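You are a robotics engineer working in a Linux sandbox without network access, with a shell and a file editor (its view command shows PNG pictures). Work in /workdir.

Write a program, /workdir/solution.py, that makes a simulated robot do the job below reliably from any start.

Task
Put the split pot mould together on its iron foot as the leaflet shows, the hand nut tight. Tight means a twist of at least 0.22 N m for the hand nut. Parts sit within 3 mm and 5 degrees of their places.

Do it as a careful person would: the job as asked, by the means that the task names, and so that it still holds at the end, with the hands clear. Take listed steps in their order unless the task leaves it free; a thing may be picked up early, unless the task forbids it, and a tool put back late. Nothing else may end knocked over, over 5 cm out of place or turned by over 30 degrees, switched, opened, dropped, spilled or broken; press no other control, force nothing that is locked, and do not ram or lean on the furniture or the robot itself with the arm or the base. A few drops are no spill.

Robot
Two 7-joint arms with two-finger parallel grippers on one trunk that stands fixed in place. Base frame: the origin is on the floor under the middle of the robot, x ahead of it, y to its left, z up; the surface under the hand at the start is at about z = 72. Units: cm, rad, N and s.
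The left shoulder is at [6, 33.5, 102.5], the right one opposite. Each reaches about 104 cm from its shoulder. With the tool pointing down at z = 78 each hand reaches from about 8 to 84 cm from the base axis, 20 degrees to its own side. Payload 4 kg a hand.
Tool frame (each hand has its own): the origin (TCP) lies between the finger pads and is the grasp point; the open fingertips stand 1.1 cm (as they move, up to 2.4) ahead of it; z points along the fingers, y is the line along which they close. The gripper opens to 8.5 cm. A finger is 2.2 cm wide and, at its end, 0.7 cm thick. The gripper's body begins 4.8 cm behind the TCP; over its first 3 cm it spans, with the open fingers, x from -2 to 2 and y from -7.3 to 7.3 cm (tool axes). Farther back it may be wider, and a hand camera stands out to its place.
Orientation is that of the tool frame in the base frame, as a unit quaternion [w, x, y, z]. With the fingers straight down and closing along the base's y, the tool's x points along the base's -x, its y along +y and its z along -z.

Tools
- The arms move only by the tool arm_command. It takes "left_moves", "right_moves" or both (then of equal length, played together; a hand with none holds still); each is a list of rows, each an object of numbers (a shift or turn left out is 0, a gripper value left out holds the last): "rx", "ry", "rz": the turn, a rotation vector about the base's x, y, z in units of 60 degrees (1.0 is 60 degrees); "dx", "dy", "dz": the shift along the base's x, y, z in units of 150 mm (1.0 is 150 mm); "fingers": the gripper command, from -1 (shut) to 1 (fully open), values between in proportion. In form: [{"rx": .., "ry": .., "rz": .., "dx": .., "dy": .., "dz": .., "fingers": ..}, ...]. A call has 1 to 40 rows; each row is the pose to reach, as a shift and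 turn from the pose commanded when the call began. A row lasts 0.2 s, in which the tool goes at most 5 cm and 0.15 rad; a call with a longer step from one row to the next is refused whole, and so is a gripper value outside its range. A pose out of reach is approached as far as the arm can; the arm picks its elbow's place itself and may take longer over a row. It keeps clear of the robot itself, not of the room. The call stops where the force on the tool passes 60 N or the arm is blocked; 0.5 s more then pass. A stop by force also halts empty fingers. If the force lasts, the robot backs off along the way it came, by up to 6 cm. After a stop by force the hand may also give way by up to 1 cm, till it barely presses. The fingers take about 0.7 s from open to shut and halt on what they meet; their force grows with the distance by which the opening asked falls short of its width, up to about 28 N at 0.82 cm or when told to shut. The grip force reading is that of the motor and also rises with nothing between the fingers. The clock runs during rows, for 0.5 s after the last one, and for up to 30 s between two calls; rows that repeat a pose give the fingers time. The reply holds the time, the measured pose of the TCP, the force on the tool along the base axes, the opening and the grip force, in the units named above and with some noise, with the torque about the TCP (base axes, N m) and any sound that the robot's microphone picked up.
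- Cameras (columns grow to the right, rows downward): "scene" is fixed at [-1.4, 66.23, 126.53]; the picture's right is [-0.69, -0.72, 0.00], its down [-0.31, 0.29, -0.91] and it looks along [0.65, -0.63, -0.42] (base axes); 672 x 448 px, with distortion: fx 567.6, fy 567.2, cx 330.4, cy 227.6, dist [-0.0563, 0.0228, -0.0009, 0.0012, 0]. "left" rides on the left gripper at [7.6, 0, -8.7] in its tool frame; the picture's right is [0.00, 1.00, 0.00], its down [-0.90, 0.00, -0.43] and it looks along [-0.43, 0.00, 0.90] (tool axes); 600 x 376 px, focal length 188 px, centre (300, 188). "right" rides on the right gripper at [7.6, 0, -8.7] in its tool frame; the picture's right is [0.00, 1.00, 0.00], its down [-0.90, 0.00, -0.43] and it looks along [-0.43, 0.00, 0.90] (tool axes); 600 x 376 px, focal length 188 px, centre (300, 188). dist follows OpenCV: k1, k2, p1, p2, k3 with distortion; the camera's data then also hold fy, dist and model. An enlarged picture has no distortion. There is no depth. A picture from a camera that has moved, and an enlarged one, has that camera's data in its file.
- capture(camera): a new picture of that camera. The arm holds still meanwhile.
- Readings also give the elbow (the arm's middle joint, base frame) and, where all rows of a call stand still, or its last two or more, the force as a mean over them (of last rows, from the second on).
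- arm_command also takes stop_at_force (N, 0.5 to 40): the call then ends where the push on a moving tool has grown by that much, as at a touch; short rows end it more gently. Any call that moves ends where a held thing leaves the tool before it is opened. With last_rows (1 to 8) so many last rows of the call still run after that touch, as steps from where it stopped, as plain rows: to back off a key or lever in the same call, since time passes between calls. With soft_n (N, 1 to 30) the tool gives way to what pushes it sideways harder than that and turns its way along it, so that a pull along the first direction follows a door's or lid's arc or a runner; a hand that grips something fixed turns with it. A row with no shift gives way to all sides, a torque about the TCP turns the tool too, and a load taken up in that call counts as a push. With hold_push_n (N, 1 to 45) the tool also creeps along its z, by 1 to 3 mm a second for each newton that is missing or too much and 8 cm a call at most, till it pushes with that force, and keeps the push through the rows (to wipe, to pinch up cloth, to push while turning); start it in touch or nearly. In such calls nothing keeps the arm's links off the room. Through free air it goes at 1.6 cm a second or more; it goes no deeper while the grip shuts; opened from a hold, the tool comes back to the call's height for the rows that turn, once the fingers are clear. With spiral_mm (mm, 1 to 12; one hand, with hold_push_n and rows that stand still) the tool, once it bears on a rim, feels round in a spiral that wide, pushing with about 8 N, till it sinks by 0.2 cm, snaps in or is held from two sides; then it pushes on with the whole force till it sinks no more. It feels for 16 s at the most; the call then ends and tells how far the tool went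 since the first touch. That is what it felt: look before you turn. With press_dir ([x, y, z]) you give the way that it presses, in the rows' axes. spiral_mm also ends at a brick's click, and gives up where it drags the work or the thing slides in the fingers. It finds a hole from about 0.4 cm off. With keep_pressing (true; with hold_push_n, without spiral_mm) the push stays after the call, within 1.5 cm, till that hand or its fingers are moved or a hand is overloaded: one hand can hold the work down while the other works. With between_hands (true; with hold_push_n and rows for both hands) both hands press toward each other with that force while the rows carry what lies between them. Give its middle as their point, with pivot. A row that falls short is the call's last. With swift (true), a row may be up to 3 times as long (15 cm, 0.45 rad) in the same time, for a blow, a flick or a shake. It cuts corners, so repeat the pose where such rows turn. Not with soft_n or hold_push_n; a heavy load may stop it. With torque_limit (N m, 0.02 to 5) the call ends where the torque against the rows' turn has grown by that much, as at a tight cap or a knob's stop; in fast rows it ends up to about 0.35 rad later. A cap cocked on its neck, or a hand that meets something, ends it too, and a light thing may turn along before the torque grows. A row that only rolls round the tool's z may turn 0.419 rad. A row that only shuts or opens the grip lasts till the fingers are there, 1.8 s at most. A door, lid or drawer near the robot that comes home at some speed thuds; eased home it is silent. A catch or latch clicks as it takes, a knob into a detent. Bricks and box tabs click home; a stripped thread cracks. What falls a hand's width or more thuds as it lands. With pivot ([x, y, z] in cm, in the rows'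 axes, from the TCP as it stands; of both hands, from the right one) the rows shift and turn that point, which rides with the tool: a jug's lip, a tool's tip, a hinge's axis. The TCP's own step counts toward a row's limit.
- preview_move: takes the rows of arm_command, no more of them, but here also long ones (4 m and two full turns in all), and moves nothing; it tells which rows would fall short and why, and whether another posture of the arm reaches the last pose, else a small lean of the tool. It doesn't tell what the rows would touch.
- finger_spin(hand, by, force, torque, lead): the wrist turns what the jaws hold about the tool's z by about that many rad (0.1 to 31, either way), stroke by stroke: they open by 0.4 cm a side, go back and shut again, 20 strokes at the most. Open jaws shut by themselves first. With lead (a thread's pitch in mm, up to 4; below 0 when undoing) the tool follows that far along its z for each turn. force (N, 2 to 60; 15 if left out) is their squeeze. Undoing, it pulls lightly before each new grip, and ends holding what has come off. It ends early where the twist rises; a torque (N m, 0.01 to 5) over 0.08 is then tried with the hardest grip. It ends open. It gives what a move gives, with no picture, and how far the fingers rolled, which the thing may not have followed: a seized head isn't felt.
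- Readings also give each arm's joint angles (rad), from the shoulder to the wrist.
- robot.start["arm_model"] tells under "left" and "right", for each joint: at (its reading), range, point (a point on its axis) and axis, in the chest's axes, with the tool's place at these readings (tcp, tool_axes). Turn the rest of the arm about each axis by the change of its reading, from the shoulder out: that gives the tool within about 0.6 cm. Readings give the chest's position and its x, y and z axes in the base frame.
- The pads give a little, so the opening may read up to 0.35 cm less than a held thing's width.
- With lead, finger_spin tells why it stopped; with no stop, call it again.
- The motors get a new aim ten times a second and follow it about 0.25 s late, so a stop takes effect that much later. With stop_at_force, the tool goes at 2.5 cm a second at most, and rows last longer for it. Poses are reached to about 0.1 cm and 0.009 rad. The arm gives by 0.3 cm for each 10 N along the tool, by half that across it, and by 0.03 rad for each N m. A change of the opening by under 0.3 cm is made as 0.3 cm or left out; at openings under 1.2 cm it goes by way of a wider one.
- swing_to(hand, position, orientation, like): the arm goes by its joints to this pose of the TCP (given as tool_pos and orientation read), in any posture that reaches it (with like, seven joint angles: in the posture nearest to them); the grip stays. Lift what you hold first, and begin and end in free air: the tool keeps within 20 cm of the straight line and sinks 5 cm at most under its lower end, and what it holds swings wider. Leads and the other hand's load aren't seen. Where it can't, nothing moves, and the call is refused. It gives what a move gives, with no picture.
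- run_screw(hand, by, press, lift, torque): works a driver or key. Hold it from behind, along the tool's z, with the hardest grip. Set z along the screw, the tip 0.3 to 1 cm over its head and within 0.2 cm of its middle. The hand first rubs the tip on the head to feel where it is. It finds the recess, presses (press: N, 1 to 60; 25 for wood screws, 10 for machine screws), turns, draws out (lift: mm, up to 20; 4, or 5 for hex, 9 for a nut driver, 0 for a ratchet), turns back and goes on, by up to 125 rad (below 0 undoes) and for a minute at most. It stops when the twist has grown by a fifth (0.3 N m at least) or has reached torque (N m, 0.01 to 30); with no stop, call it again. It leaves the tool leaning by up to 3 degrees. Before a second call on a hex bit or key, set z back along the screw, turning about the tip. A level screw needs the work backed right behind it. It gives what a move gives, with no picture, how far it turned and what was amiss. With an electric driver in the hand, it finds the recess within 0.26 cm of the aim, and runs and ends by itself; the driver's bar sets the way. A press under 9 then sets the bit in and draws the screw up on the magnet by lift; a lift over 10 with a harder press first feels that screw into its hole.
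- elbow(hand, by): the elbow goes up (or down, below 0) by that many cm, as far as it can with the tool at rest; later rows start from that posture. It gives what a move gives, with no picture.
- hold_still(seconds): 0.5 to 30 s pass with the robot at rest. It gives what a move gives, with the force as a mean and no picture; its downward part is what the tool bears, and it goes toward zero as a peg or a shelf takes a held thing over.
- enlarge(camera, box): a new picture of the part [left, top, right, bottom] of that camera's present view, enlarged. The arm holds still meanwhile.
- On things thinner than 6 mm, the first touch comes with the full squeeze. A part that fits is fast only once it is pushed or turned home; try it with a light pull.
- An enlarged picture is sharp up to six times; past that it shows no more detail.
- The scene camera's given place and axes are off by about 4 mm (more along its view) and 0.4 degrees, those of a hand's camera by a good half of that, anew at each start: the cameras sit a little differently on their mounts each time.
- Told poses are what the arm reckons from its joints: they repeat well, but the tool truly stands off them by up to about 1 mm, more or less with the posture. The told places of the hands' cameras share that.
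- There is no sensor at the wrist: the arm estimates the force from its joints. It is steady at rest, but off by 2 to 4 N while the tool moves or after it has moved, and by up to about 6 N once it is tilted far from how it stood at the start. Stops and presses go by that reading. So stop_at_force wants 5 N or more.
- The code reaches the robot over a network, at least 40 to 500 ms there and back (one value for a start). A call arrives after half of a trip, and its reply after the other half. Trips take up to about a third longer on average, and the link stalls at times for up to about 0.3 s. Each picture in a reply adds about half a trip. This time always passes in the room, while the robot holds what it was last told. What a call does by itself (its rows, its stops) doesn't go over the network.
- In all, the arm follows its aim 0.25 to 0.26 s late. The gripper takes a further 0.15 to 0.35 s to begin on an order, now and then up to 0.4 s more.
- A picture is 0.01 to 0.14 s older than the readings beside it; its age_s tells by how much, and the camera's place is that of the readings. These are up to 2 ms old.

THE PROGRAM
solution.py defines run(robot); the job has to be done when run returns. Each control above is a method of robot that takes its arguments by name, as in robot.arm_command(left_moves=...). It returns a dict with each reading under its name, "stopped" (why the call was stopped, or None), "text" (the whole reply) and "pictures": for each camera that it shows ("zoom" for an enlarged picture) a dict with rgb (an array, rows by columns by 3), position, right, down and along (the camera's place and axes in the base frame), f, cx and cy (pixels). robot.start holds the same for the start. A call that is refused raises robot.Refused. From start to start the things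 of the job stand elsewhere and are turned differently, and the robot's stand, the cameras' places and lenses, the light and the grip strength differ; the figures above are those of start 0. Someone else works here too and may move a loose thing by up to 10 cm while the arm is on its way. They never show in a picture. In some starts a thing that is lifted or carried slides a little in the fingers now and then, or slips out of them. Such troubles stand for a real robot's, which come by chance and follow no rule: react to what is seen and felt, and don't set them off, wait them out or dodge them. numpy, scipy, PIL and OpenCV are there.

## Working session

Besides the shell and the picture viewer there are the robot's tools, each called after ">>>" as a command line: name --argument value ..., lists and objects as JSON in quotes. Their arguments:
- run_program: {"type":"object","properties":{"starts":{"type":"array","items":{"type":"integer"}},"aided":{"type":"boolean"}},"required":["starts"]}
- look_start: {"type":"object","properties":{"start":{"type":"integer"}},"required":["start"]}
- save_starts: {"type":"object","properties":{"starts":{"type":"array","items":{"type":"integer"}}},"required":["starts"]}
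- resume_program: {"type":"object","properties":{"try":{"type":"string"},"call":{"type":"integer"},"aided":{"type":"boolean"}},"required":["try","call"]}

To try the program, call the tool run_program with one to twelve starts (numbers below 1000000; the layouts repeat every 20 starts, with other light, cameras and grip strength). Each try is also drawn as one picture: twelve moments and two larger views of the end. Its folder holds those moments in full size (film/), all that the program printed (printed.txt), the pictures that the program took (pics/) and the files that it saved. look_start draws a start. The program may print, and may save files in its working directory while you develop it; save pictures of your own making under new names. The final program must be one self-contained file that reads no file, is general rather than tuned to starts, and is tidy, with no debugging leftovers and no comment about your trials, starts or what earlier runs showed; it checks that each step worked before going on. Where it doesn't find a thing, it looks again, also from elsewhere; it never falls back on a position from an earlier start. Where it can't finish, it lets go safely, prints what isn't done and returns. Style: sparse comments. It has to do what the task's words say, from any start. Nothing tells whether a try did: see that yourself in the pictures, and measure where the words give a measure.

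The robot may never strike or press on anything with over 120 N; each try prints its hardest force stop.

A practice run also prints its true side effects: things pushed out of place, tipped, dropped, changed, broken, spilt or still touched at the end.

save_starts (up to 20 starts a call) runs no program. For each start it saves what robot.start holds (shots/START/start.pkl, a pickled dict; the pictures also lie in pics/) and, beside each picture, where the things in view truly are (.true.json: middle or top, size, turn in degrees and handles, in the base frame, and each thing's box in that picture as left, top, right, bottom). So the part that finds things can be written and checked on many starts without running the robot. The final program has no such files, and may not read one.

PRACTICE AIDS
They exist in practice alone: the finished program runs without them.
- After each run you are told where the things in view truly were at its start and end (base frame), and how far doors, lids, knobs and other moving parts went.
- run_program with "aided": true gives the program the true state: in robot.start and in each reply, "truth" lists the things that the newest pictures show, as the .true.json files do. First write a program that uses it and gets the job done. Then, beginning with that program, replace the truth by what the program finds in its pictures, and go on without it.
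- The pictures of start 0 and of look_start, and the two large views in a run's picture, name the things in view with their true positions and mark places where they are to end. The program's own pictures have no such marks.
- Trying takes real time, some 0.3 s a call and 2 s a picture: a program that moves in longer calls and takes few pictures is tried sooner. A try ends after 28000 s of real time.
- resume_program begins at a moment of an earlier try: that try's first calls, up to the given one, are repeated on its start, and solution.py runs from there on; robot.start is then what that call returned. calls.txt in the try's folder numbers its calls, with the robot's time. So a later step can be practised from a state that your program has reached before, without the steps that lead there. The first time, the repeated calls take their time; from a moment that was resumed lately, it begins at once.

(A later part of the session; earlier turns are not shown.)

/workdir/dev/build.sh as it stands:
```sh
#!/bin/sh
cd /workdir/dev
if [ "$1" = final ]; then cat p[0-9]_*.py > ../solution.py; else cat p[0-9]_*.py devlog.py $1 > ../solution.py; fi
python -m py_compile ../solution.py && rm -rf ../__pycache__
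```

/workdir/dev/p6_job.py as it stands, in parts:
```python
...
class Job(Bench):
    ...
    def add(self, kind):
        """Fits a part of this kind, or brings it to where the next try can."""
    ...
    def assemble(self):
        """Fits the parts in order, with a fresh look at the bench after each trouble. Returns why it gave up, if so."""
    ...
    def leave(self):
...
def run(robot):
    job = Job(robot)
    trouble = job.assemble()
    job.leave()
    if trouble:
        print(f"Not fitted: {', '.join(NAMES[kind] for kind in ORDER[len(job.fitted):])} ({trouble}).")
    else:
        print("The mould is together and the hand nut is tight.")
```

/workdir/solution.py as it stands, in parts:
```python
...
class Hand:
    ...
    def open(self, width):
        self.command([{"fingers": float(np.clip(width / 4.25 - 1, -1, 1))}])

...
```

```bash
cd /workdir/dev; python - <<'E'
s=open('p6_job.py').read()
s=s.replace('''    job = Job(robot)
    trouble = job.assemble()
    job.leave()
''','''    job = Job(robot)
    try:
        trouble = job.assemble()
    except Exception as error:
        trouble = repr(error)
    job.leave()
''')
open('p6_job.py','w').write(s)
E
./build.sh final; cd /workdir; python - <<'E'
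import ast,re,collections
src=open('solution.py').read(); tree=ast.parse(src)
words=collections.Counter(re.findall(r'[A-Za-z_]\w*',src))
names=set()
for n in ast.walk(tree):
    if isinstance(n,(ast.FunctionDef,ast.ClassDef)): names.add(n.name)
    if isinstance(n,ast.Name) and isinstance(n.ctx,ast.Store): names.add(n.id)
    if isinstance(n,ast.Attribute) and isinstance(n.ctx,ast.Store): names.add(n.attr)
    if isinstance(n,ast.alias): names.add(n.asname or n.name)
    if isinstance(n,ast.arg): names.add(n.arg)
print('once:',[n for n in names if words[n]<2])
for f in [n for n in ast.walk(tree) if isinstance(n,ast.FunctionDef)]:
    st={n.id for n in ast.walk(f) if isinstance(n,ast.Name) and isinstance(n.ctx,ast.Store)}|{a.arg for a in ast.walk(f) if isinstance(a,ast.arg)}
    ld={n.id for n in ast.walk(f) if isinstance(n,ast.Name) and isinstance(n.ctx,ast.Load)}
    if st-ld-{'_','self'}: print(f.name,st-ld-{'_','self'})
L=src.split('\n'); print(len(L),max(map(len,L)),sum(len(l)>130 for l in L))
E
grep -n "#" solution.py | grep -v "# ----" ; grep -n "open(\|print(\|sleep\|truth" solution.py | grep -v "hand.open\|giver.open"; grep -n -B3 "^# -------" solution.py | grep -v "^--" | cut -c1-60 | head -30
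```

```text
once: ['__call__', '__add__', '__matmul__']
1510 134 3
160:CORE_FLAT = np.arctan(0.6)  # The core also rests on a dovetail and the corner beside it, turned by this much.
162:BLOCKS = ("core", *CHEEKS)  # Their two ends are alike.
452:# Brightness, red over green and yellow over blue, against the bench's own: mean and spread.
462:# Height, inner and outer radius of a ring that lies inside the part however it rests, and a radius outside it.
776:        # The camera is tied to the told TCP, so that pictures and moves share one frame.
801:INWARD = 14  # Parts are lifted this far behind the foremost one's place, clear of the bench's edge.
1078:# Roll, height, offset and tilt of the hand.
1080:INSPECTION_VIEWS = ((0.9, 27, -8, 0), (2.0, 27, 6, 0), (2.7, 27, -8, 0), (4.5, 27, -8, 0))  # Over the tallest clutter.
1245:        # The wide cheek's round back lets it twist between the fingers, and it then works its way out.
1383:        # A cheek comes down just outside its place and moves in along the dovetail's taper.
1387:            # The inner finger stops on the core, and the cheek slides the rest of the way.
1451:                # The wrist turns about its own axis, so the nut needs a new grip in the middle.
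770:    def open(self, width):
1496:                print("While leaving:", trouble)
1507:        print(f"Not fitted: {', '.join(NAMES[kind] for kind in ORDER[len(job.fitted):])} ({trouble}).")
1509:        print("The mould is together and the hand nut is tight.")
92-        return Pose(about + R @ (self.p - about), R @ sel
93-
94-
95:# -------------------------------------------------------
266-    return Shape(lofts, step=0.6)
267-
268-
269:# ------------------------------------------------------
614-    return body if score > 0.15 else None
615-
616-
617:# ------------------------------------------------------
792-        return self.picture([*(centre - half), *(centre 
793-
794-
795:# ------------------------------------------------------
1071-        return best[1]
1072-
1073-
1074:# -----------------------------------------------------
```

```bash
cd /workdir; wc -l solution.py; python3 -c "import ast;ast.parse(open('solution.py').read());print('ok')"; grep -n "open(\|np.load\|pickle\|truth" solution.py | head; tail -60 solution.py
```

```text
1509 solution.py
ok
770:    def open(self, width):
1292:        hand.open(grip.opening)
1295:        hand.open(0)
1297:            hand.open(grip.opening)
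1312:        hand.open(hand.width + 0.9)
1350:        giver.open(giver.width + 0.8)
            if kind == "nut" and (length(hand.load.pose.p[:2]) > 0.25 or tilt(hand.pose) > 0.06):
                # The wrist turns about its own axis, so the nut needs a new grip in the middle.
                self.loose.append(Body(kind, seat + Z * THREAD_START))
                return self.release(hand)
        if kind == "nut":
            self.screw(hand, seat)
        self.release(hand)
        self.confirm(hand, Body(kind, seat))

    # ---- the whole

    def part_hands(self):
        for hand in sorted(self.hands, key=lambda hand: hand.load is not None):
            self.withdraw(hand)

    def empty_hands(self):
        for hand in self.hands:
            if hand.load:
                self.set_down(hand)

    def assemble(self):
        """Fits the parts in order, with a fresh look at the bench after each trouble. Returns why it gave up, if so."""
        trouble = "the bench hasn't been seen"
        for step, kind in enumerate(ORDER):
            for _ in range(TRIES):
                try:
                    if trouble:
                        self.part_hands()
                        self.empty_hands()
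                        self.survey()
                    trouble = None
                    self.add(kind)
                except (Trouble, self.robot.Refused) as error:
                    trouble = error
                if len(self.fitted) > step:
                    break
            else:
                return trouble or f"the {NAMES[kind]} can't be brought to its seat"
        return None

    def leave(self):
        steps = [partial(step, hand) for step in (self.lower, self.park) for hand in self.hands]
        for step in (self.part_hands, self.empty_hands, *steps):
            try:
                step()
            except (Trouble, self.robot.Refused) as trouble:
                print("While leaving:", trouble)


def run(robot):
    job = Job(robot)
    try:
        trouble = job.assemble()
    except Exception as error:
        trouble = repr(error)
    job.leave()
    if trouble:
        print(f"Not fitted: {', '.join(NAMES[kind] for kind in ORDER[len(job.fitted):])} ({trouble}).")
    else:
        print("The mould is together and the hand nut is tight.")
```

>>> run_program --starts '[135,136,137,138,139,140,141,142,143,144,145,146]'

```text
start 135: the program ran to its end; ended at 618 s after 218 calls; force stops 0; side effects: none; picture: runs/025_start135/film.png
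truly, at the start (base frame, cm): iron mould foot middle [51.5, -1.5, 77.8], turned -86.0 degrees; dovetailed core middle [43.7, -21.1, 75.5], turned -153.0 degrees; wide mould cheek middle [53.1, 13.4, 75.5], turned -70.0 degrees; wide mould cheek middle [56.7, 23.1, 75.5], turned -98.0 degrees; narrow mould cheek middle [48.2, -14.1, 75.5], turned 63.0 degrees; narrow mould cheek middle [63.9, -19.3, 75.5], turned -31.0 degrees; clamp plate middle [41.8, 14.5, 72.8], turned -152.0 degrees; hand nut middle [40.1, -0.8, 72.8], turned -16.0 degrees; blank plywood tag middle [48.0, 34.0, 72.1], turned -90.0 degrees; trigger of the sprayer middle [66.2, -40.1, 89.1], turned to -0.0 degrees (shut 0.0, open 20.0); spray head of the water sprayer middle [65.8, -42.3, 83.1], turned -100.0 degrees; rubber stamp middle [44.0, 49.0, 75.9], turned 90.0 degrees; sanding block middle [72.0, -14.0, 73.5], turned 80.0 degrees; small bristle brush middle [67.0, -30.0, 73.7], turned 105.0 degrees; leaflet middle [78.4, 19.7, 85.3], turned -94.0 degrees
truly, at the end (base frame, cm): iron mould foot middle [51.5, -1.5, 77.8], turned -86.0 degrees; dovetailed core middle [51.5, -1.6, 77.1], turned -176.0 degrees; wide mould cheek middle [51.7, -4.9, 77.1], turned -86.0 degrees; wide mould cheek middle [51.3, 1.8, 77.1], turned 94.0 degrees; narrow mould cheek middle [48.0, -1.8, 77.1], turned -176.0 degrees; narrow mould cheek middle [55.0, -1.3, 77.1], turned 4.0 degrees; clamp plate middle [51.5, -1.6, 81.4], turned -172.0 degrees; hand nut middle [51.5, -1.5, 83.1], turned -59.0 degrees; spray head of the water sprayer middle [65.8, -42.3, 83.1], turned -100.0 degrees; trigger of the sprayer middle [66.2, -40.1, 89.1], turned to -0.0 degrees (shut 0.0, open 20.0); rubber stamp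 middle [44.0, 49.0, 75.9], turned 90.0 degrees; water sprayer middle [65.5, -44.0, 79.8], turned -100.0 degrees; blank plywood tag middle [48.0, 34.0, 72.1], turned -90.0 degrees; ink pad middle [48.0, 62.0, 72.8], turned -90.0 degrees; small bristle brush middle [67.0, -30.0, 73.7], turned 105.0 degrees
truly, parts that move: trigger of the sprayer turns from 0 (shut) to 20 (open) degrees: -0 at the start, -0 to -0 on the way, -0 at the end
The mould is together and the hand nut is tight.

start 136: the program ran to its end; ended at 606 s after 201 calls; force stops 0; side effects: none; picture: runs/025_start136/film.png
truly, at the start (base frame, cm): iron mould foot middle [44.3, -1.6, 77.8], turned -170.0 degrees; dovetailed core middle [45.7, 23.3, 75.5], turned -113.0 degrees; wide mould cheek middle [65.9, 15.4, 75.5], turned 13.0 degrees; wide mould cheek middle [47.7, 34.0, 75.6], turned -179.0 degrees; narrow mould cheek middle [57.4, 0.5, 75.5], turned -14.0 degrees; narrow mould cheek middle [67.7, 6.5, 75.5], turned -177.0 degrees; clamp plate middle [55.8, 18.6, 72.8], turned -128.0 degrees; hand nut middle [61.3, 31.4, 72.8], turned -59.0 degrees; blank plywood tag middle [49.9, 42.6, 72.1], turned -97.0 degrees; spray head of the water sprayer middle [70.8, -37.3, 83.1], turned -100.0 degrees; rubber stamp middle [49.0, 54.0, 75.9], turned 90.0 degrees; small bristle brush middle [72.0, -25.0, 73.7], turned 105.0 degrees
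truly, at the end (base frame, cm): iron mould foot middle [44.1, -1.5, 77.8], turned -170.0 degrees; dovetailed core middle [44.2, -1.5, 77.1], turned -170.0 degrees; wide mould cheek middle [44.8, -4.9, 77.1], turned -79.0 degrees; wide mould cheek middle [43.5, 1.8, 77.1], turned 100.0 degrees; narrow mould cheek middle [47.5, -0.9, 77.1], turned 10.0 degrees; narrow mould cheek middle [40.8, -2.1, 77.1], turned -170.0 degrees; clamp plate middle [44.1, -1.4, 81.4], turned -146.0 degrees; hand nut middle [44.1, -1.5, 83.1], turned -119.0 degrees; spray head of the water sprayer middle [70.8, -37.3, 83.1], turned -100.0 degrees; rubber stamp middle [49.0, 54.0, 75.9], turned 90.0 degrees; trigger of the sprayer middle [71.2, -35.1, 89.1], turned to -0.0 degrees (shut 0.0, open 20.0); blank plywood tag middle [49.9, 42.7, 72.1], turned -97.0 degrees; water sprayer middle [70.5, -39.0, 79.8], turned -100.0 degrees; ink pad middle [53.0, 67.0, 72.8], turned -90.0 degrees
truly, parts that move: trigger of the sprayer turns from 0 (shut) to 20 (open) degrees: -0 at the start, -0 to -0 on the way, -0 at the end
The mould is together and the hand nut is tight.

start 137: the program ran to its end; ended at 566 s after 182 calls; force stops 0; side effects: none; picture: runs/025_start137/film.png
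truly, at the start (base frame, cm): iron mould foot middle [49.3, 3.0, 77.8], turned 97.0 degrees; dovetailed core middle [40.1, -14.5, 75.5], turned -4.0 degrees; wide mould cheek middle [36.6, 3.6, 75.5], turned 29.0 degrees; wide mould cheek middle [55.2, 26.2, 75.5], turned 97.0 degrees; narrow mould cheek middle [49.6, -12.9, 75.5], turned -16.0 degrees; narrow mould cheek middle [49.0, -22.0, 75.5], turned -16.0 degrees; clamp plate middle [43.4, 15.4, 72.8], turned -79.0 degrees; hand nut middle [33.7, 24.3, 72.8], turned 152.0 degrees; leaflet middle [72.4, 15.6, 85.3], turned -93.0 degrees; blank plywood tag middle [43.0, 34.0, 72.1], turned -90.0 degrees; trigger of the sprayer middle [61.2, -40.1, 89.1], turned to -0.0 degrees (shut 0.0, open 20.0); spray head of the water sprayer middle [60.8, -42.3, 83.1], turned -100.0 degrees; rubber stamp middle [39.0, 49.0, 75.9], turned 90.0 degrees; small bristle brush middle [62.0, -30.0, 73.7], turned 105.0 degrees
truly, at the end (base frame, cm): iron mould foot middle [49.3, 3.0, 77.8], turned 97.0 degrees; dovetailed core middle [49.3, 3.1, 77.1], turned 8.0 degrees; wide mould cheek middle [49.9, -0.3, 77.1], turned -82.0 degrees; wide mould cheek middle [48.9, 6.5, 77.1], turned 98.0 degrees; narrow mould cheek middle [46.0, 2.6, 77.1], turned -172.0 degrees; narrow mould cheek middle [52.8, 3.6, 77.1], turned 8.0 degrees; clamp plate middle [49.4, 3.0, 81.4], turned -94.0 degrees; hand nut middle [49.3, 3.0, 83.1], turned 90.0 degrees; spray head of the water sprayer middle [60.8, -42.3, 83.1], turned -100.0 degrees; trigger of the sprayer middle [61.2, -40.1, 89.1], turned to -0.0 degrees (shut 0.0, open 20.0); rubber stamp middle [39.0, 49.0, 75.9], turned 90.0 degrees; water sprayer middle [60.5, -44.0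, 79.8], turned -100.0 degrees; blank plywood tag middle [43.0, 34.0, 72.1], turned -90.0 degrees; ink pad middle [43.0, 62.0, 72.8], turned -90.0 degrees; small bristle brush middle [62.0, -30.0, 73.7], turned 105.0 degrees
truly, parts that move: trigger of the sprayer turns from 0 (shut) to 20 (open) degrees: -0 at the start, -0 to -0 on the way, -0 at the end
The mould is together and the hand nut is tight.

start 138: the program ran to its end; ended at 578 s after 186 calls; force stops 0; side effects: none; picture: runs/025_start138/film.png
truly, at the start (base frame, cm): iron mould foot middle [46.7, -8.0, 77.8], turned 107.0 degrees; dovetailed core middle [61.6, 1.7, 75.5], turned 146.0 degrees; wide mould cheek middle [58.4, 10.6, 75.5], turned -88.0 degrees; wide mould cheek middle [49.7, 18.5, 75.5], turned -76.0 degrees; narrow mould cheek middle [62.1, -13.7, 75.5], turned 0.0 degrees; narrow mould cheek middle [48.2, -26.5, 75.5], turned -140.0 degrees; clamp plate middle [42.8, 8.7, 72.8], turned 50.0 degrees; hand nut middle [59.5, 18.3, 72.8], turned -126.0 degrees; blank plywood tag middle [53.0, 29.0, 72.1], turned -90.0 degrees; trigger of the sprayer middle [71.2, -45.1, 89.1], turned to -0.0 degrees (shut 0.0, open 20.0); spray head of the water sprayer middle [70.8, -47.3, 83.1], turned -100.0 degrees; rubber stamp middle [49.0, 44.0, 75.9], turned 90.0 degrees; leaflet middle [80.8, 11.0, 85.3], turned -82.0 degrees; small bristle brush middle [72.0, -35.0, 73.7], turned 105.0 degrees; water sprayer middle [70.5, -49.0, 79.8], turned -100.0 degrees
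truly, at the end (base frame, cm): iron mould foot middle [46.7, -8.0, 77.8], turned 107.0 degrees; dovetailed core middle [46.7, -8.0, 77.1], turned 109.0 degrees; wide mould cheek middle [45.6, -4.8, 77.1], turned 108.0 degrees; wide mould cheek middle [47.8, -11.3, 77.1], turned -71.0 degrees; narrow mould cheek middle [50.0, -7.0, 77.1], turned 18.0 degrees; narrow mould cheek middle [43.4, -9.1, 77.1], turned -162.0 degrees; clamp plate middle [46.7, -8.0, 81.4], turned 46.0 degrees; hand nut middle [46.7, -8.0, 83.1], turned -177.0 degrees; spray head of the water sprayer middle [70.8, -47.3, 83.1], turned -100.0 degrees; rubber stamp middle [49.0, 44.0, 75.9], turned 90.0 degrees; trigger of the sprayer middle [71.2, -45.1, 89.1], turned to -0.0 degrees (shut 0.0, open 20.0); ink pad middle [53.0, 57.0, 72.8], turned -90.0 degrees; water sprayer middle [70.5, -49.0, 79.8], turned -100.0 degrees; blank plywood tag middle [53.0, 29.0, 72.1], turned -90.0 degrees; small bristle brush middle [72.0, -35.0, 73.7], turned 105.0 degrees
truly, parts that move: trigger of the sprayer turns from 0 (shut) to 20 (open) degrees: -0 at the start, -0 to -0 on the way, -0 at the end
The mould is together and the hand nut is tight.

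start 139: the program ran to its end; ended at 597 s after 185 calls; force stops 0; side effects: none; picture: runs/025_start139/film.png
truly, at the start (base frame, cm): iron mould foot middle [46.7, 0.6, 77.8], turned 140.0 degrees; dovetailed core middle [59.9, 7.5, 75.5], turned -114.0 degrees; wide mould cheek middle [60.4, 15.6, 75.5], turned -94.0 degrees; wide mould cheek middle [55.5, 28.9, 75.5], turned -40.0 degrees; narrow mould cheek middle [48.6, -13.8, 75.5], turned -145.0 degrees; narrow mould cheek middle [48.0, -21.1, 75.5], turned -10.0 degrees; clamp plate middle [41.2, 17.3, 72.8], turned 34.0 degrees; hand nut middle [40.9, 28.8, 72.8], turned -47.0 degrees; blank plywood tag middle [48.0, 34.0, 72.1], turned -90.0 degrees; rubber stamp middle [44.0, 49.0, 75.9], turned 90.0 degrees; leaflet middle [77.8, 15.4, 85.3], turned -88.0 degrees; spray head of the water sprayer middle [65.8, -42.3, 83.1], turned -100.0 degrees; ink pad middle [48.0, 62.0, 72.8], turned -90.0 degrees; small bristle brush middle [67.0, -30.0, 73.7], turned 105.0 degrees
truly, at the end (base frame, cm): iron mould foot middle [46.7, 0.6, 77.8], turned 140.0 degrees; dovetailed core middle [46.7, 0.6, 77.1], turned -128.0 degrees; wide mould cheek middle [43.9, 2.7, 77.1], turned 143.0 degrees; wide mould cheek middle [49.4, -1.5, 77.1], turned -38.0 degrees; narrow mould cheek middle [44.6, -2.1, 77.1], turned -129.0 degrees; narrow mould cheek middle [48.8, 3.2, 77.1], turned 51.0 degrees; clamp plate middle [46.7, 0.5, 81.4], turned 32.0 degrees; hand nut middle [46.7, 0.6, 83.1], turned -119.0 degrees; spray head of the water sprayer middle [65.8, -42.3, 83.1], turned -100.0 degrees; trigger of the sprayer middle [66.2, -40.1, 89.1], turned to -0.0 degrees (shut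 0.0, open 20.0); rubber stamp middle [44.0, 49.0, 75.9], turned 90.0 degrees; water sprayer middle [65.5, -44.0, 79.8], turned -100.0 degrees; blank plywood tag middle [48.0, 34.0, 72.1], turned -90.0 degrees; ink pad middle [48.0, 62.0, 72.8], turned -90.0 degrees; small bristle brush middle [67.0, -30.0, 73.7], turned 105.0 degrees
truly, parts that move: trigger of the sprayer turns from 0 (shut) to 20 (open) degrees: -0 at the start, -0 to -0 on the way, -0 at the end
The mould is together and the hand nut is tight.

start 140: the program ran to its end; ended at 642 s after 214 calls; force stops 0; side effects: none; picture: runs/025_start140/film.png
truly, at the start (base frame, cm): iron mould foot middle [45.7, 2.6, 77.8], turned 6.0 degrees; dovetailed core middle [59.7, -8.6, 75.5], turned -58.0 degrees; wide mould cheek middle [67.4, -3.5, 75.5], turned -5.0 degrees; wide mould cheek middle [58.6, 4.4, 75.5], turned 174.0 degrees; narrow mould cheek middle [66.5, 7.0, 75.5], turned -104.0 degrees; narrow mould cheek middle [52.6, -20.1, 75.5], turned -167.0 degrees; clamp plate middle [62.4, 16.2, 72.8], turned -11.0 degrees; hand nut middle [47.6, 23.3, 72.8], turned 43.0 degrees; blank plywood tag middle [53.0, 34.0, 72.1], turned -90.0 degrees; rubber stamp middle [49.0, 49.0, 75.9], turned 90.0 degrees; leaflet middle [83.9, 17.6, 85.3], turned -87.0 degrees; spray head of the water sprayer middle [70.8, -42.3, 83.1], turned -100.0 degrees
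truly, at the end (base frame, cm): iron mould foot middle [45.7, 2.6, 77.8], turned 6.0 degrees; dovetailed core middle [45.7, 2.7, 77.1], turned 4.0 degrees; wide mould cheek middle [45.5, 6.1, 77.1], turned 94.0 degrees; wide mould cheek middle [45.9, -0.7, 77.1], turned -86.0 degrees; narrow mould cheek middle [49.2, 2.9, 77.1], turned 4.0 degrees; narrow mould cheek middle [42.3, 2.4, 77.1], turned -175.0 degrees; clamp plate middle [45.7, 2.7, 81.4], turned -43.0 degrees; hand nut middle [45.7, 2.6, 83.1], turned 37.0 degrees; spray head of the water sprayer middle [70.8, -42.3, 83.1], turned -100.0 degrees; rubber stamp middle [49.0, 49.0, 75.9], turned 90.0 degrees; trigger of the sprayer middle [71.2, -40.1, 89.1], turned to -0.0 degrees (shut 0.0, open 20.0); blank plywood tag middle [53.0, 34.0, 72.1], turned -90.0 degrees; ink pad middle [53.0, 62.0, 72.8], turned -90.0 degrees; water sprayer middle [70.5, -44.0, 79.8], turned -100.0 degrees
truly, parts that move: trigger of the sprayer turns from 0 (shut) to 20 (open) degrees: -0 at the start, -0 to -0 on the way, -0 at the end
The mould is together and the hand nut is tight.

start 141: the program ran to its end; ended at 728 s after 241 calls; force stops 0; side effects: none; picture: runs/025_start141/film.png
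truly, at the start (base frame, cm): iron mould foot middle [44.3, -4.5, 77.8], turned 163.0 degrees; dovetailed core middle [45.5, -16.8, 75.5], turned -97.0 degrees; wide mould cheek middle [58.7, -2.9, 75.5], turned -143.0 degrees; wide mould cheek middle [47.0, 21.4, 75.6], turned 167.0 degrees; narrow mould cheek middle [61.5, -11.6, 75.5], turned 153.0 degrees; narrow mould cheek middle [52.5, -20.7, 75.5], turned -132.0 degrees; clamp plate middle [55.4, 10.0, 72.8], turned 159.0 degrees; hand nut middle [43.0, 11.4, 72.8], turned 28.0 degrees; trigger of the sprayer middle [66.2, -45.1, 89.1], turned to -0.0 degrees (shut 0.0, open 20.0); spray head of the water sprayer middle [65.8, -47.3, 83.1], turned -100.0 degrees; small bristle brush middle [67.0, -35.0, 73.7], turned 105.0 degrees; blank plywood tag middle [49.6, 29.9, 72.1], turned -101.0 degrees; water sprayer middle [65.5, -49.0, 79.8], turned -100.0 degrees; sanding block middle [72.0, -19.0, 73.5], turned 80.0 degrees; leaflet middle [77.1, 12.9, 85.3], turned -90.0 degrees; rubber stamp middle [44.0, 44.0, 75.9], turned 90.0 degrees
truly, at the end (base frame, cm): iron mould foot middle [44.5, 2.1, 77.8], turned 164.0 degrees; dovetailed core middle [44.5, 2.1, 77.1], turned -105.0 degrees; wide mould cheek middle [43.5, -1.3, 77.1], turned -105.0 degrees; wide mould cheek middle [45.3, 5.4, 77.1], turned 75.0 degrees; narrow mould cheek middle [47.7, 1.2, 77.1], turned -16.0 degrees; narrow mould cheek middle [41.2, 3.0, 77.1], turned 165.0 degrees; clamp plate middle [44.5, 2.1, 81.4], turned 134.0 degrees; hand nut middle [44.5, 2.1, 83.1], turned -33.0 degrees; spray head of the water sprayer middle [65.8, -47.3, 83.1], turned -100.0 degrees; trigger of the sprayer middle [66.2, -45.1, 89.1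], turned to -0.0 degrees (shut 0.0, open 20.0); rubber stamp middle [44.0, 44.0, 75.9], turned 90.0 degrees; water sprayer middle [65.5, -49.0, 79.8], turned -100.0 degrees; ink pad middle [48.0, 57.0, 72.8], turned -90.0 degrees; blank plywood tag middle [49.6, 29.9, 72.1], turned -101.0 degrees; small bristle brush middle [67.0, -35.0, 73.7], turned 105.0 degrees
truly, parts that move: trigger of the sprayer turns from 0 (shut) to 20 (open) degrees: -0 at the start, -0 to -0 on the way, -0 at the end
The mould is together and the hand nut is tight.

start 142: the program ran to its end; ended at 560 s after 184 calls; force stops 0; side effects: none; picture: runs/025_start142/film.png
truly, at the start (base frame, cm): iron mould foot middle [47.6, 3.7, 77.8], turned -17.0 degrees; dovetailed core middle [41.3, -11.9, 75.5], turned -20.0 degrees; wide mould cheek middle [50.8, 15.2, 75.5], turned -89.0 degrees; wide mould cheek middle [51.0, 25.6, 75.5], turned 154.0 degrees; narrow mould cheek middle [48.4, -12.2, 75.5], turned -64.0 degrees; narrow mould cheek middle [57.0, -13.2, 75.5], turned 52.0 degrees; clamp plate middle [37.6, 17.4, 72.8], turned 82.0 degrees; hand nut middle [34.5, 37.4, 72.8], turned 41.0 degrees; leaflet middle [68.8, 17.4, 85.3], turned -88.0 degrees; blank plywood tag middle [43.0, 34.0, 72.1], turned -90.0 degrees; sanding block middle [67.0, -14.0, 73.5], turned 80.0 degrees; trigger of the sprayer middle [61.2, -40.1, 89.1], turned to -0.0 degrees (shut 0.0, open 20.0); spray head of the water sprayer middle [60.8, -42.3, 83.1], turned -100.0 degrees; small bristle brush middle [62.0, -30.0, 73.7], turned 105.0 degrees; rubber stamp middle [39.0, 49.0, 75.9], turned 90.0 degrees
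truly, at the end (base frame, cm): iron mould foot middle [47.6, 3.7, 77.8], turned -17.0 degrees; dovetailed core middle [47.7, 3.7, 77.1], turned -18.0 degrees; wide mould cheek middle [50.9, 2.7, 77.1], turned -19.0 degrees; wide mould cheek middle [44.4, 4.8, 77.1], turned 161.0 degrees; narrow mould cheek middle [46.5, 0.5, 77.1], turned -110.0 degrees; narrow mould cheek middle [48.8, 7.0, 77.1], turned 70.0 degrees; clamp plate middle [47.6, 3.7, 81.4], turned 76.0 degrees; hand nut middle [47.6, 3.7, 83.1], turned -32.0 degrees; spray head of the water sprayer middle [60.8, -42.3, 83.1], turned -100.0 degrees; trigger of the sprayer middle [61.2, -40.1, 89.1], turned to -0.0 degrees (shut 0.0, open 20.0); rubber stamp middle [39.0, 49.0, 75.9], turned 90.0 degrees; water sprayer middle [60.5, -44.0, 79.8], turned -100.0 degrees; blank plywood tag middle [43.0, 34.0, 72.1], turned -90.0 degrees; ink pad middle [43.0, 62.0, 72.8], turned -90.0 degrees; small bristle brush middle [62.0, -30.0, 73.7], turned 105.0 degrees
truly, parts that move: trigger of the sprayer turns from 0 (shut) to 20 (open) degrees: -0 at the start, -0 to -0 on the way, -0 at the end
The mould is together and the hand nut is tight.

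start 143: the program ran to its end; ended at 676 s after 240 calls; force stops 0; side effects: none; picture: runs/025_start143/film.png
truly, at the start (base frame, cm): iron mould foot middle [54.8, -3.2, 77.8], turned 162.0 degrees; dovetailed core middle [69.7, -19.7, 75.5], turned 161.0 degrees; wide mould cheek middle [68.6, 10.4, 75.5], turned -52.0 degrees; wide mould cheek middle [58.7, 15.5, 75.5], turned -4.0 degrees; narrow mould cheek middle [54.9, -20.2, 75.5], turned -165.0 degrees; narrow mould cheek middle [69.4, -7.9, 75.5], turned 67.0 degrees; clamp plate middle [51.1, 11.9, 72.8], turned -92.0 degrees; hand nut middle [69.7, 23.7, 72.8], turned -169.0 degrees; blank plywood tag middle [58.0, 29.0, 72.1], turned -90.0 degrees; rubber stamp middle [54.0, 44.0, 75.9], turned 90.0 degrees; leaflet middle [88.6, 14.0, 85.3], turned -79.0 degrees
truly, at the end (base frame, cm): iron mould foot middle [54.8, -3.2, 77.8], turned 162.0 degrees; dovetailed core middle [54.8, -3.2, 77.1], turned 160.0 degrees; wide mould cheek middle [51.6, -1.9, 77.1], turned 160.0 degrees; wide mould cheek middle [58.1, -4.3, 77.1], turned -20.0 degrees; narrow mould cheek middle [53.7, -6.4, 77.1], turned -109.0 degrees; narrow mould cheek middle [55.9, 0.1, 77.1], turned 70.0 degrees; clamp plate middle [54.8, -3.2, 81.4], turned -104.0 degrees; hand nut middle [54.8, -3.2, 83.1], turned 153.0 degrees; rubber stamp middle [54.0, 44.0, 75.9], turned 90.0 degrees; spray head of the water sprayer middle [75.8, -47.3, 83.1], turned -100.0 degrees; trigger of the sprayer middle [76.2, -45.1, 89.1], turned to -0.0 degrees (shut 0.0, open 20.0); ink pad middle [58.0, 57.0, 72.8], turned -90.0 degrees; blank plywood tag middle [58.0, 29.0, 72.1], turned -90.0 degrees;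 water sprayer middle [75.5, -49.0, 79.8], turned -100.0 degrees
truly, parts that move: trigger of the sprayer turns from 0 (shut) to 20 (open) degrees: -0 at the start, -0 to -0 on the way, -0 at the end
The mould is together and the hand nut is tight.

start 144: the program ran to its end; ended at 660 s after 213 calls; force stops 0; side effects: none; picture: runs/025_start144/film.png
truly, at the start (base frame, cm): iron mould foot middle [45.5, -2.5, 77.8], turned -12.0 degrees; dovetailed core middle [32.4, -6.7, 75.5], turned 30.0 degrees; wide mould cheek middle [49.0, 15.8, 75.5], turned 112.0 degrees; wide mould cheek middle [35.4, 36.4, 75.5], turned -42.0 degrees; narrow mould cheek middle [33.5, -15.1, 75.5], turned 8.0 degrees; narrow mould cheek middle [34.0, 1.0, 75.5], turned -33.0 degrees; clamp plate middle [35.2, 14.6, 72.8], turned 106.0 degrees; hand nut middle [58.6, 26.4, 72.8], turned -72.0 degrees; trigger of the sprayer middle [61.2, -35.1, 89.1], turned to -0.0 degrees (shut 0.0, open 20.0); spray head of the water sprayer middle [60.8, -37.3, 83.1], turned -100.0 degrees; blank plywood tag middle [43.0, 39.0, 72.1], turned -90.0 degrees; small bristle brush middle [62.0, -25.0, 73.7], turned 105.0 degrees; sanding block middle [67.0, -9.0, 73.5], turned 80.0 degrees; water sprayer middle [60.5, -39.0, 79.8], turned -100.0 degrees
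truly, at the end (base frame, cm): iron mould foot middle [45.5, -2.8, 77.8], turned -13.0 degrees; dovetailed core middle [45.5, -2.8, 77.1], turned -13.0 degrees; wide mould cheek middle [46.3, 0.5, 77.1], turned 77.0 degrees; wide mould cheek middle [44.7, -6.2, 77.1], turned -104.0 degrees; narrow mould cheek middle [48.9, -3.7, 77.1], turned -14.0 degrees; narrow mould cheek middle [42.2, -2.0, 77.1], turned 166.0 degrees; clamp plate middle [45.4, -2.8, 81.4], turned 109.0 degrees; hand nut middle [45.5, -2.8, 83.1], turned -124.0 degrees; spray head of the water sprayer middle [60.8, -37.3, 83.1], turned -100.0 degrees; trigger of the sprayer middle [61.2, -35.1, 89.1], turned to -0.0 degrees (shut 0.0, open 20.0); rubber stamp middle [39.0, 54.0, 75.9], turned 90.0 degrees; water sprayer middle [60.5, -39.0, 79.8], turned -100.0 degrees; blank plywood tag middle [43.0, 39.0, 72.1], turned -90.0 degrees; ink pad middle [42.9, 67.0, 72.8], turned -90.0 degrees; small bristle brush middle [62.0, -25.0, 73.7], turned 105.0 degrees
truly, parts that move: trigger of the sprayer turns from 0 (shut) to 20 (open) degrees: -0 at the start, -0 to -0 on the way, -0 at the end
The mould is together and the hand nut is tight.

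start 145: the program ran to its end; ended at 603 s after 214 calls; force stops 0; side effects: none; picture: runs/025_start145/film.png
truly, at the start (base frame, cm): iron mould foot middle [46.0, 4.8, 77.8], turned -90.0 degrees; dovetailed core middle [33.4, -5.9, 75.5], turned 46.0 degrees; wide mould cheek middle [56.3, 14.9, 75.5], turned -3.0 degrees; wide mould cheek middle [45.8, 25.8, 75.5], turned 19.0 degrees; narrow mould cheek middle [42.4, -10.4, 75.5], turned 46.0 degrees; narrow mould cheek middle [57.8, -11.0, 75.5], turned -52.0 degrees; clamp plate middle [36.1, 22.7, 72.8], turned 104.0 degrees; hand nut middle [51.2, 37.0, 72.8], turned 178.0 degrees; trigger of the sprayer middle [61.2, -35.1, 89.1], turned to -0.0 degrees (shut 0.0, open 20.0); spray head of the water sprayer middle [60.8, -37.3, 83.1], turned -100.0 degrees; small bristle brush middle [62.0, -25.0, 73.7], turned 105.0 degrees; sanding block middle [67.0, -9.0, 73.5], turned 80.0 degrees; leaflet middle [73.2, 19.8, 85.3], turned -88.0 degrees; water sprayer middle [60.5, -39.0, 79.8], turned -100.0 degrees; blank plywood tag middle [43.0, 39.0, 72.1], turned -90.0 degrees; rubber stamp middle [39.0, 54.0, 75.9], turned 90.0 degrees
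truly, at the end (base frame, cm): iron mould foot middle [46.0, 4.8, 77.8], turned -90.0 degrees; dovetailed core middle [46.0, 4.8, 77.1], turned -1.0 degrees; wide mould cheek middle [46.0, 1.3, 77.1], turned -91.0 degrees; wide mould cheek middle [46.1, 8.2, 77.1], turned 89.0 degrees; narrow mould cheek middle [42.5, 4.9, 77.1], turned 179.0 degrees; narrow mould cheek middle [49.5, 4.7, 77.1], turned -2.0 degrees; clamp plate middle [46.0, 4.8, 81.4], turned 87.0 degrees; hand nut middle [46.0, 4.8, 83.1], turned 122.0 degrees; spray head of the water sprayer middle [60.8, -37.3, 83.1], turned -100.0 degrees; trigger of the sprayer middle [61.2, -35.1, 89.1], turned to -0.0 degrees (shut 0.0, open 20.0); rubber stamp middle [39.0, 54.0, 75.9], turned 90.0 degrees; water sprayer middle [60.5, -39.0, 79.8], turned -100.0 degrees; blank plywood tag middle [43.0, 39.0, 72.1], turned -90.0 degrees; ink pad middle [42.9, 67.0, 72.8], turned -90.0 degrees; small bristle brush middle [62.0, -25.0, 73.7], turned 105.0 degrees
truly, parts that move: trigger of the sprayer turns from 0 (shut) to 20 (open) degrees: -0 at the start, -0 to -0 on the way, -0 at the end
The mould is together and the hand nut is tight.

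start 146: the program ran to its end; ended at 698 s after 219 calls; force stops 0; side effects: none; picture: runs/025_start146/film.png
truly, at the start (base frame, cm): iron mould foot middle [62.6, 6.0, 77.8], turned -136.0 degrees; dovetailed core middle [57.9, -16.5, 75.5], turned 80.0 degrees; wide mould cheek middle [65.8, 19.0, 75.5], turned -86.0 degrees; wide mould cheek middle [67.6, 38.6, 75.5], turned -56.0 degrees; narrow mould cheek middle [49.1, -6.9, 75.5], turned 83.0 degrees; narrow mould cheek middle [70.7, -12.4, 75.5], turned -64.0 degrees; clamp plate middle [49.5, 19.9, 72.8], turned 0.0 degrees; hand nut middle [60.4, 29.8, 72.8], turned 74.0 degrees; blank plywood tag middle [58.0, 39.0, 72.1], turned -90.0 degrees; rubber stamp middle [54.0, 54.0, 75.9], turned 90.0 degrees; small bristle brush middle [77.0, -25.0, 73.7], turned 105.0 degrees; water sprayer middle [75.5, -39.0, 79.8], turned -100.0 degrees; sanding block middle [82.0, -9.0, 73.5], turned 80.0 degrees
truly, at the end (base frame, cm): iron mould foot middle [62.6, 5.9, 77.8], turned -137.0 degrees; dovetailed core middle [62.6, 5.8, 77.1], turned 133.0 degrees; wide mould cheek middle [65.1, 8.2, 77.1], turned 43.0 degrees; wide mould cheek middle [60.0, 3.4, 77.1], turned -137.0 degrees; narrow mould cheek middle [60.2, 8.3, 77.1], turned 133.0 degrees; narrow mould cheek middle [64.9, 3.2, 77.1], turned -47.0 degrees; clamp plate middle [62.6, 5.9, 81.4], turned -3.0 degrees; hand nut middle [62.6, 5.9, 83.1], turned 31.0 degrees; rubber stamp middle [54.0, 54.0, 75.9], turned 90.0 degrees; spray head of the water sprayer middle [75.8, -37.3, 83.1], turned -100.0 degrees; blank plywood tag middle [58.0, 39.0, 72.1], turned -90.0 degrees; trigger of the sprayer middle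 [76.2, -35.1, 89.1], turned to -0.0 degrees (shut 0.0, open 20.0); ink pad middle [57.9, 67.0, 72.8], turned -90.0 degrees; water sprayer middle [75.5, -39.0, 79.8], turned -100.0 degrees
truly, parts that move: trigger of the sprayer turns from 0 (shut) to 20 (open) degrees: -0 at the start, -0 to -0 on the way, -0 at the end
The mould is together and the hand nut is tight.
```

```bash
cd /workdir/runs; ls 025_start141 025_start141/film | head -40; head -c 2500 025_start141/calls.txt; echo; for d in 025_start*; do echo "$d $(wc -l < $d/calls.txt) $(grep -ci 'left the tool\|leaves\|thud\|slip' $d/calls.txt)"; done
```

```text
025_start141:
calls.txt
film
film.png
pics
printed.txt
solution.py

025_start141/film:
00_0s.png
01_34s.png
02_71s.png
03_95s.png
04_127s.png
05_164s.png
06_220s.png
07_274s.png
08_344s.png
09_413s.png
10_561s.png
11_728s.png
1 4.0 s arm_command
2 7.0 s arm_command
3 7.3 s enlarge
4 10.6 s arm_command
5 10.9 s enlarge
6 15.2 s arm_command
7 19.3 s arm_command
8 19.6 s enlarge
9 23.0 s arm_command
10 23.3 s enlarge
11 23.7 s enlarge
12 33.9 s arm_command
13 34.1 s enlarge
14 37.3 s arm_command
15 37.6 s enlarge
16 41.4 s arm_command
17 41.6 s enlarge
18 46.0 s arm_command
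19 46.3 s enlarge
20 49.5 s arm_command
21 49.8 s enlarge
22 54.2 s arm_command
23 54.5 s enlarge
24 63.5 s arm_command
25 67.5 s arm_command
26 67.8 s enlarge
27 71.2 s arm_command
28 71.5 s enlarge
29 75.8 s arm_command
30 79.8 s arm_command
31 80.1 s enlarge
32 83.4 s arm_command
33 83.8 s enlarge
34 87.2 s arm_command
35 87.5 s enlarge
36 90.7 s arm_command
37 91.0 s enlarge
38 94.7 s arm_command
39 95.0 s enlarge
40 99.3 s arm_command
41 99.7 s enlarge
42 102.9 s arm_command
43 103.2 s enlarge
44 107.3 s arm_command
45 107.7 s enlarge
46 113.2 s arm_command
47 113.5 s enlarge
48 117.2 s arm_command
49 117.5 s enlarge
50 119.4 s arm_command
51 120.7 s arm_command
52 123.3 s arm_command
53 125.5 s arm_command
54 127.0 s arm_command
55 129.3 s arm_command
56 132.1 s arm_command
57 132.4 s enlarge
58 135.4 s arm_command
59 135.7 s enlarge
60 136.2 s enlarge
61 145.4 s arm_command
62 146.8 s arm_command
63 148.8 s arm_command
64 149.0 s enlarge
65 153.9 s arm_command
66 154.2 s enlarge
67 155.1 s enlarge
68 158.6 s arm_command
69 158.8 s enlarge
70 160.6 s arm_command
71 162.0 s arm_command
72 164.4 s arm_command
73 166.3 s arm_command
74 167.7 s arm_command
75 169.1 s arm_command
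76 171.9 s arm_command
77 172.2 s enlarge
78 176.0 s arm_command
79 176.4 s enlarge
80 176.9 s enlarge
81 180.7 s arm_command
82 194.6 s arm_command
83 201.0 s arm_command
84 203.0 s arm_command
85 204.6 s arm_command
86 206.8 s arm_command
87 212.8 s arm_command
88 216.8 s arm_command
89 217.1 s enlarge
90 220.5 s arm_command
91 220.8 s enlarge
92 225.1 s arm_command
93 229.1 s arm_command
94 229.5 s enlarge
95 232.8 s arm_command
96 233.2 s enlarge
97 239.2 s arm_command
98 241.6 s arm_command
99 241.9 s enlarge
100 242.4 s enlarge
101 246.4 s arm_command
102 246.8 s enlarge
103 248.3 s arm_command
104 249.8 s arm_command
105 252.2 s arm_command
106 254.1 s arm_command
107 255.5 s arm_command
108 257.0 s arm_command
109 259.8 s arm_command
110 260.1 s enlarge
111 264.1 s arm_command
112 264.4 s enlarge
113 264.9 s enlarge
114 274.1 s arm_command
115 275.5 s arm_command
116 277.5 s arm_command
117 277.9 s enlarge
118 283.5 s arm_comm
025_start135 218 0
025_start136 201 0
025_start137 182 0
025_start138 186 0
025_start139 185 0
025_start140 214 0
025_start141 241 0
025_start142 184 0
025_start143 240 0
025_start144 213 0
025_start145 214 0
025_start146 219 0
```

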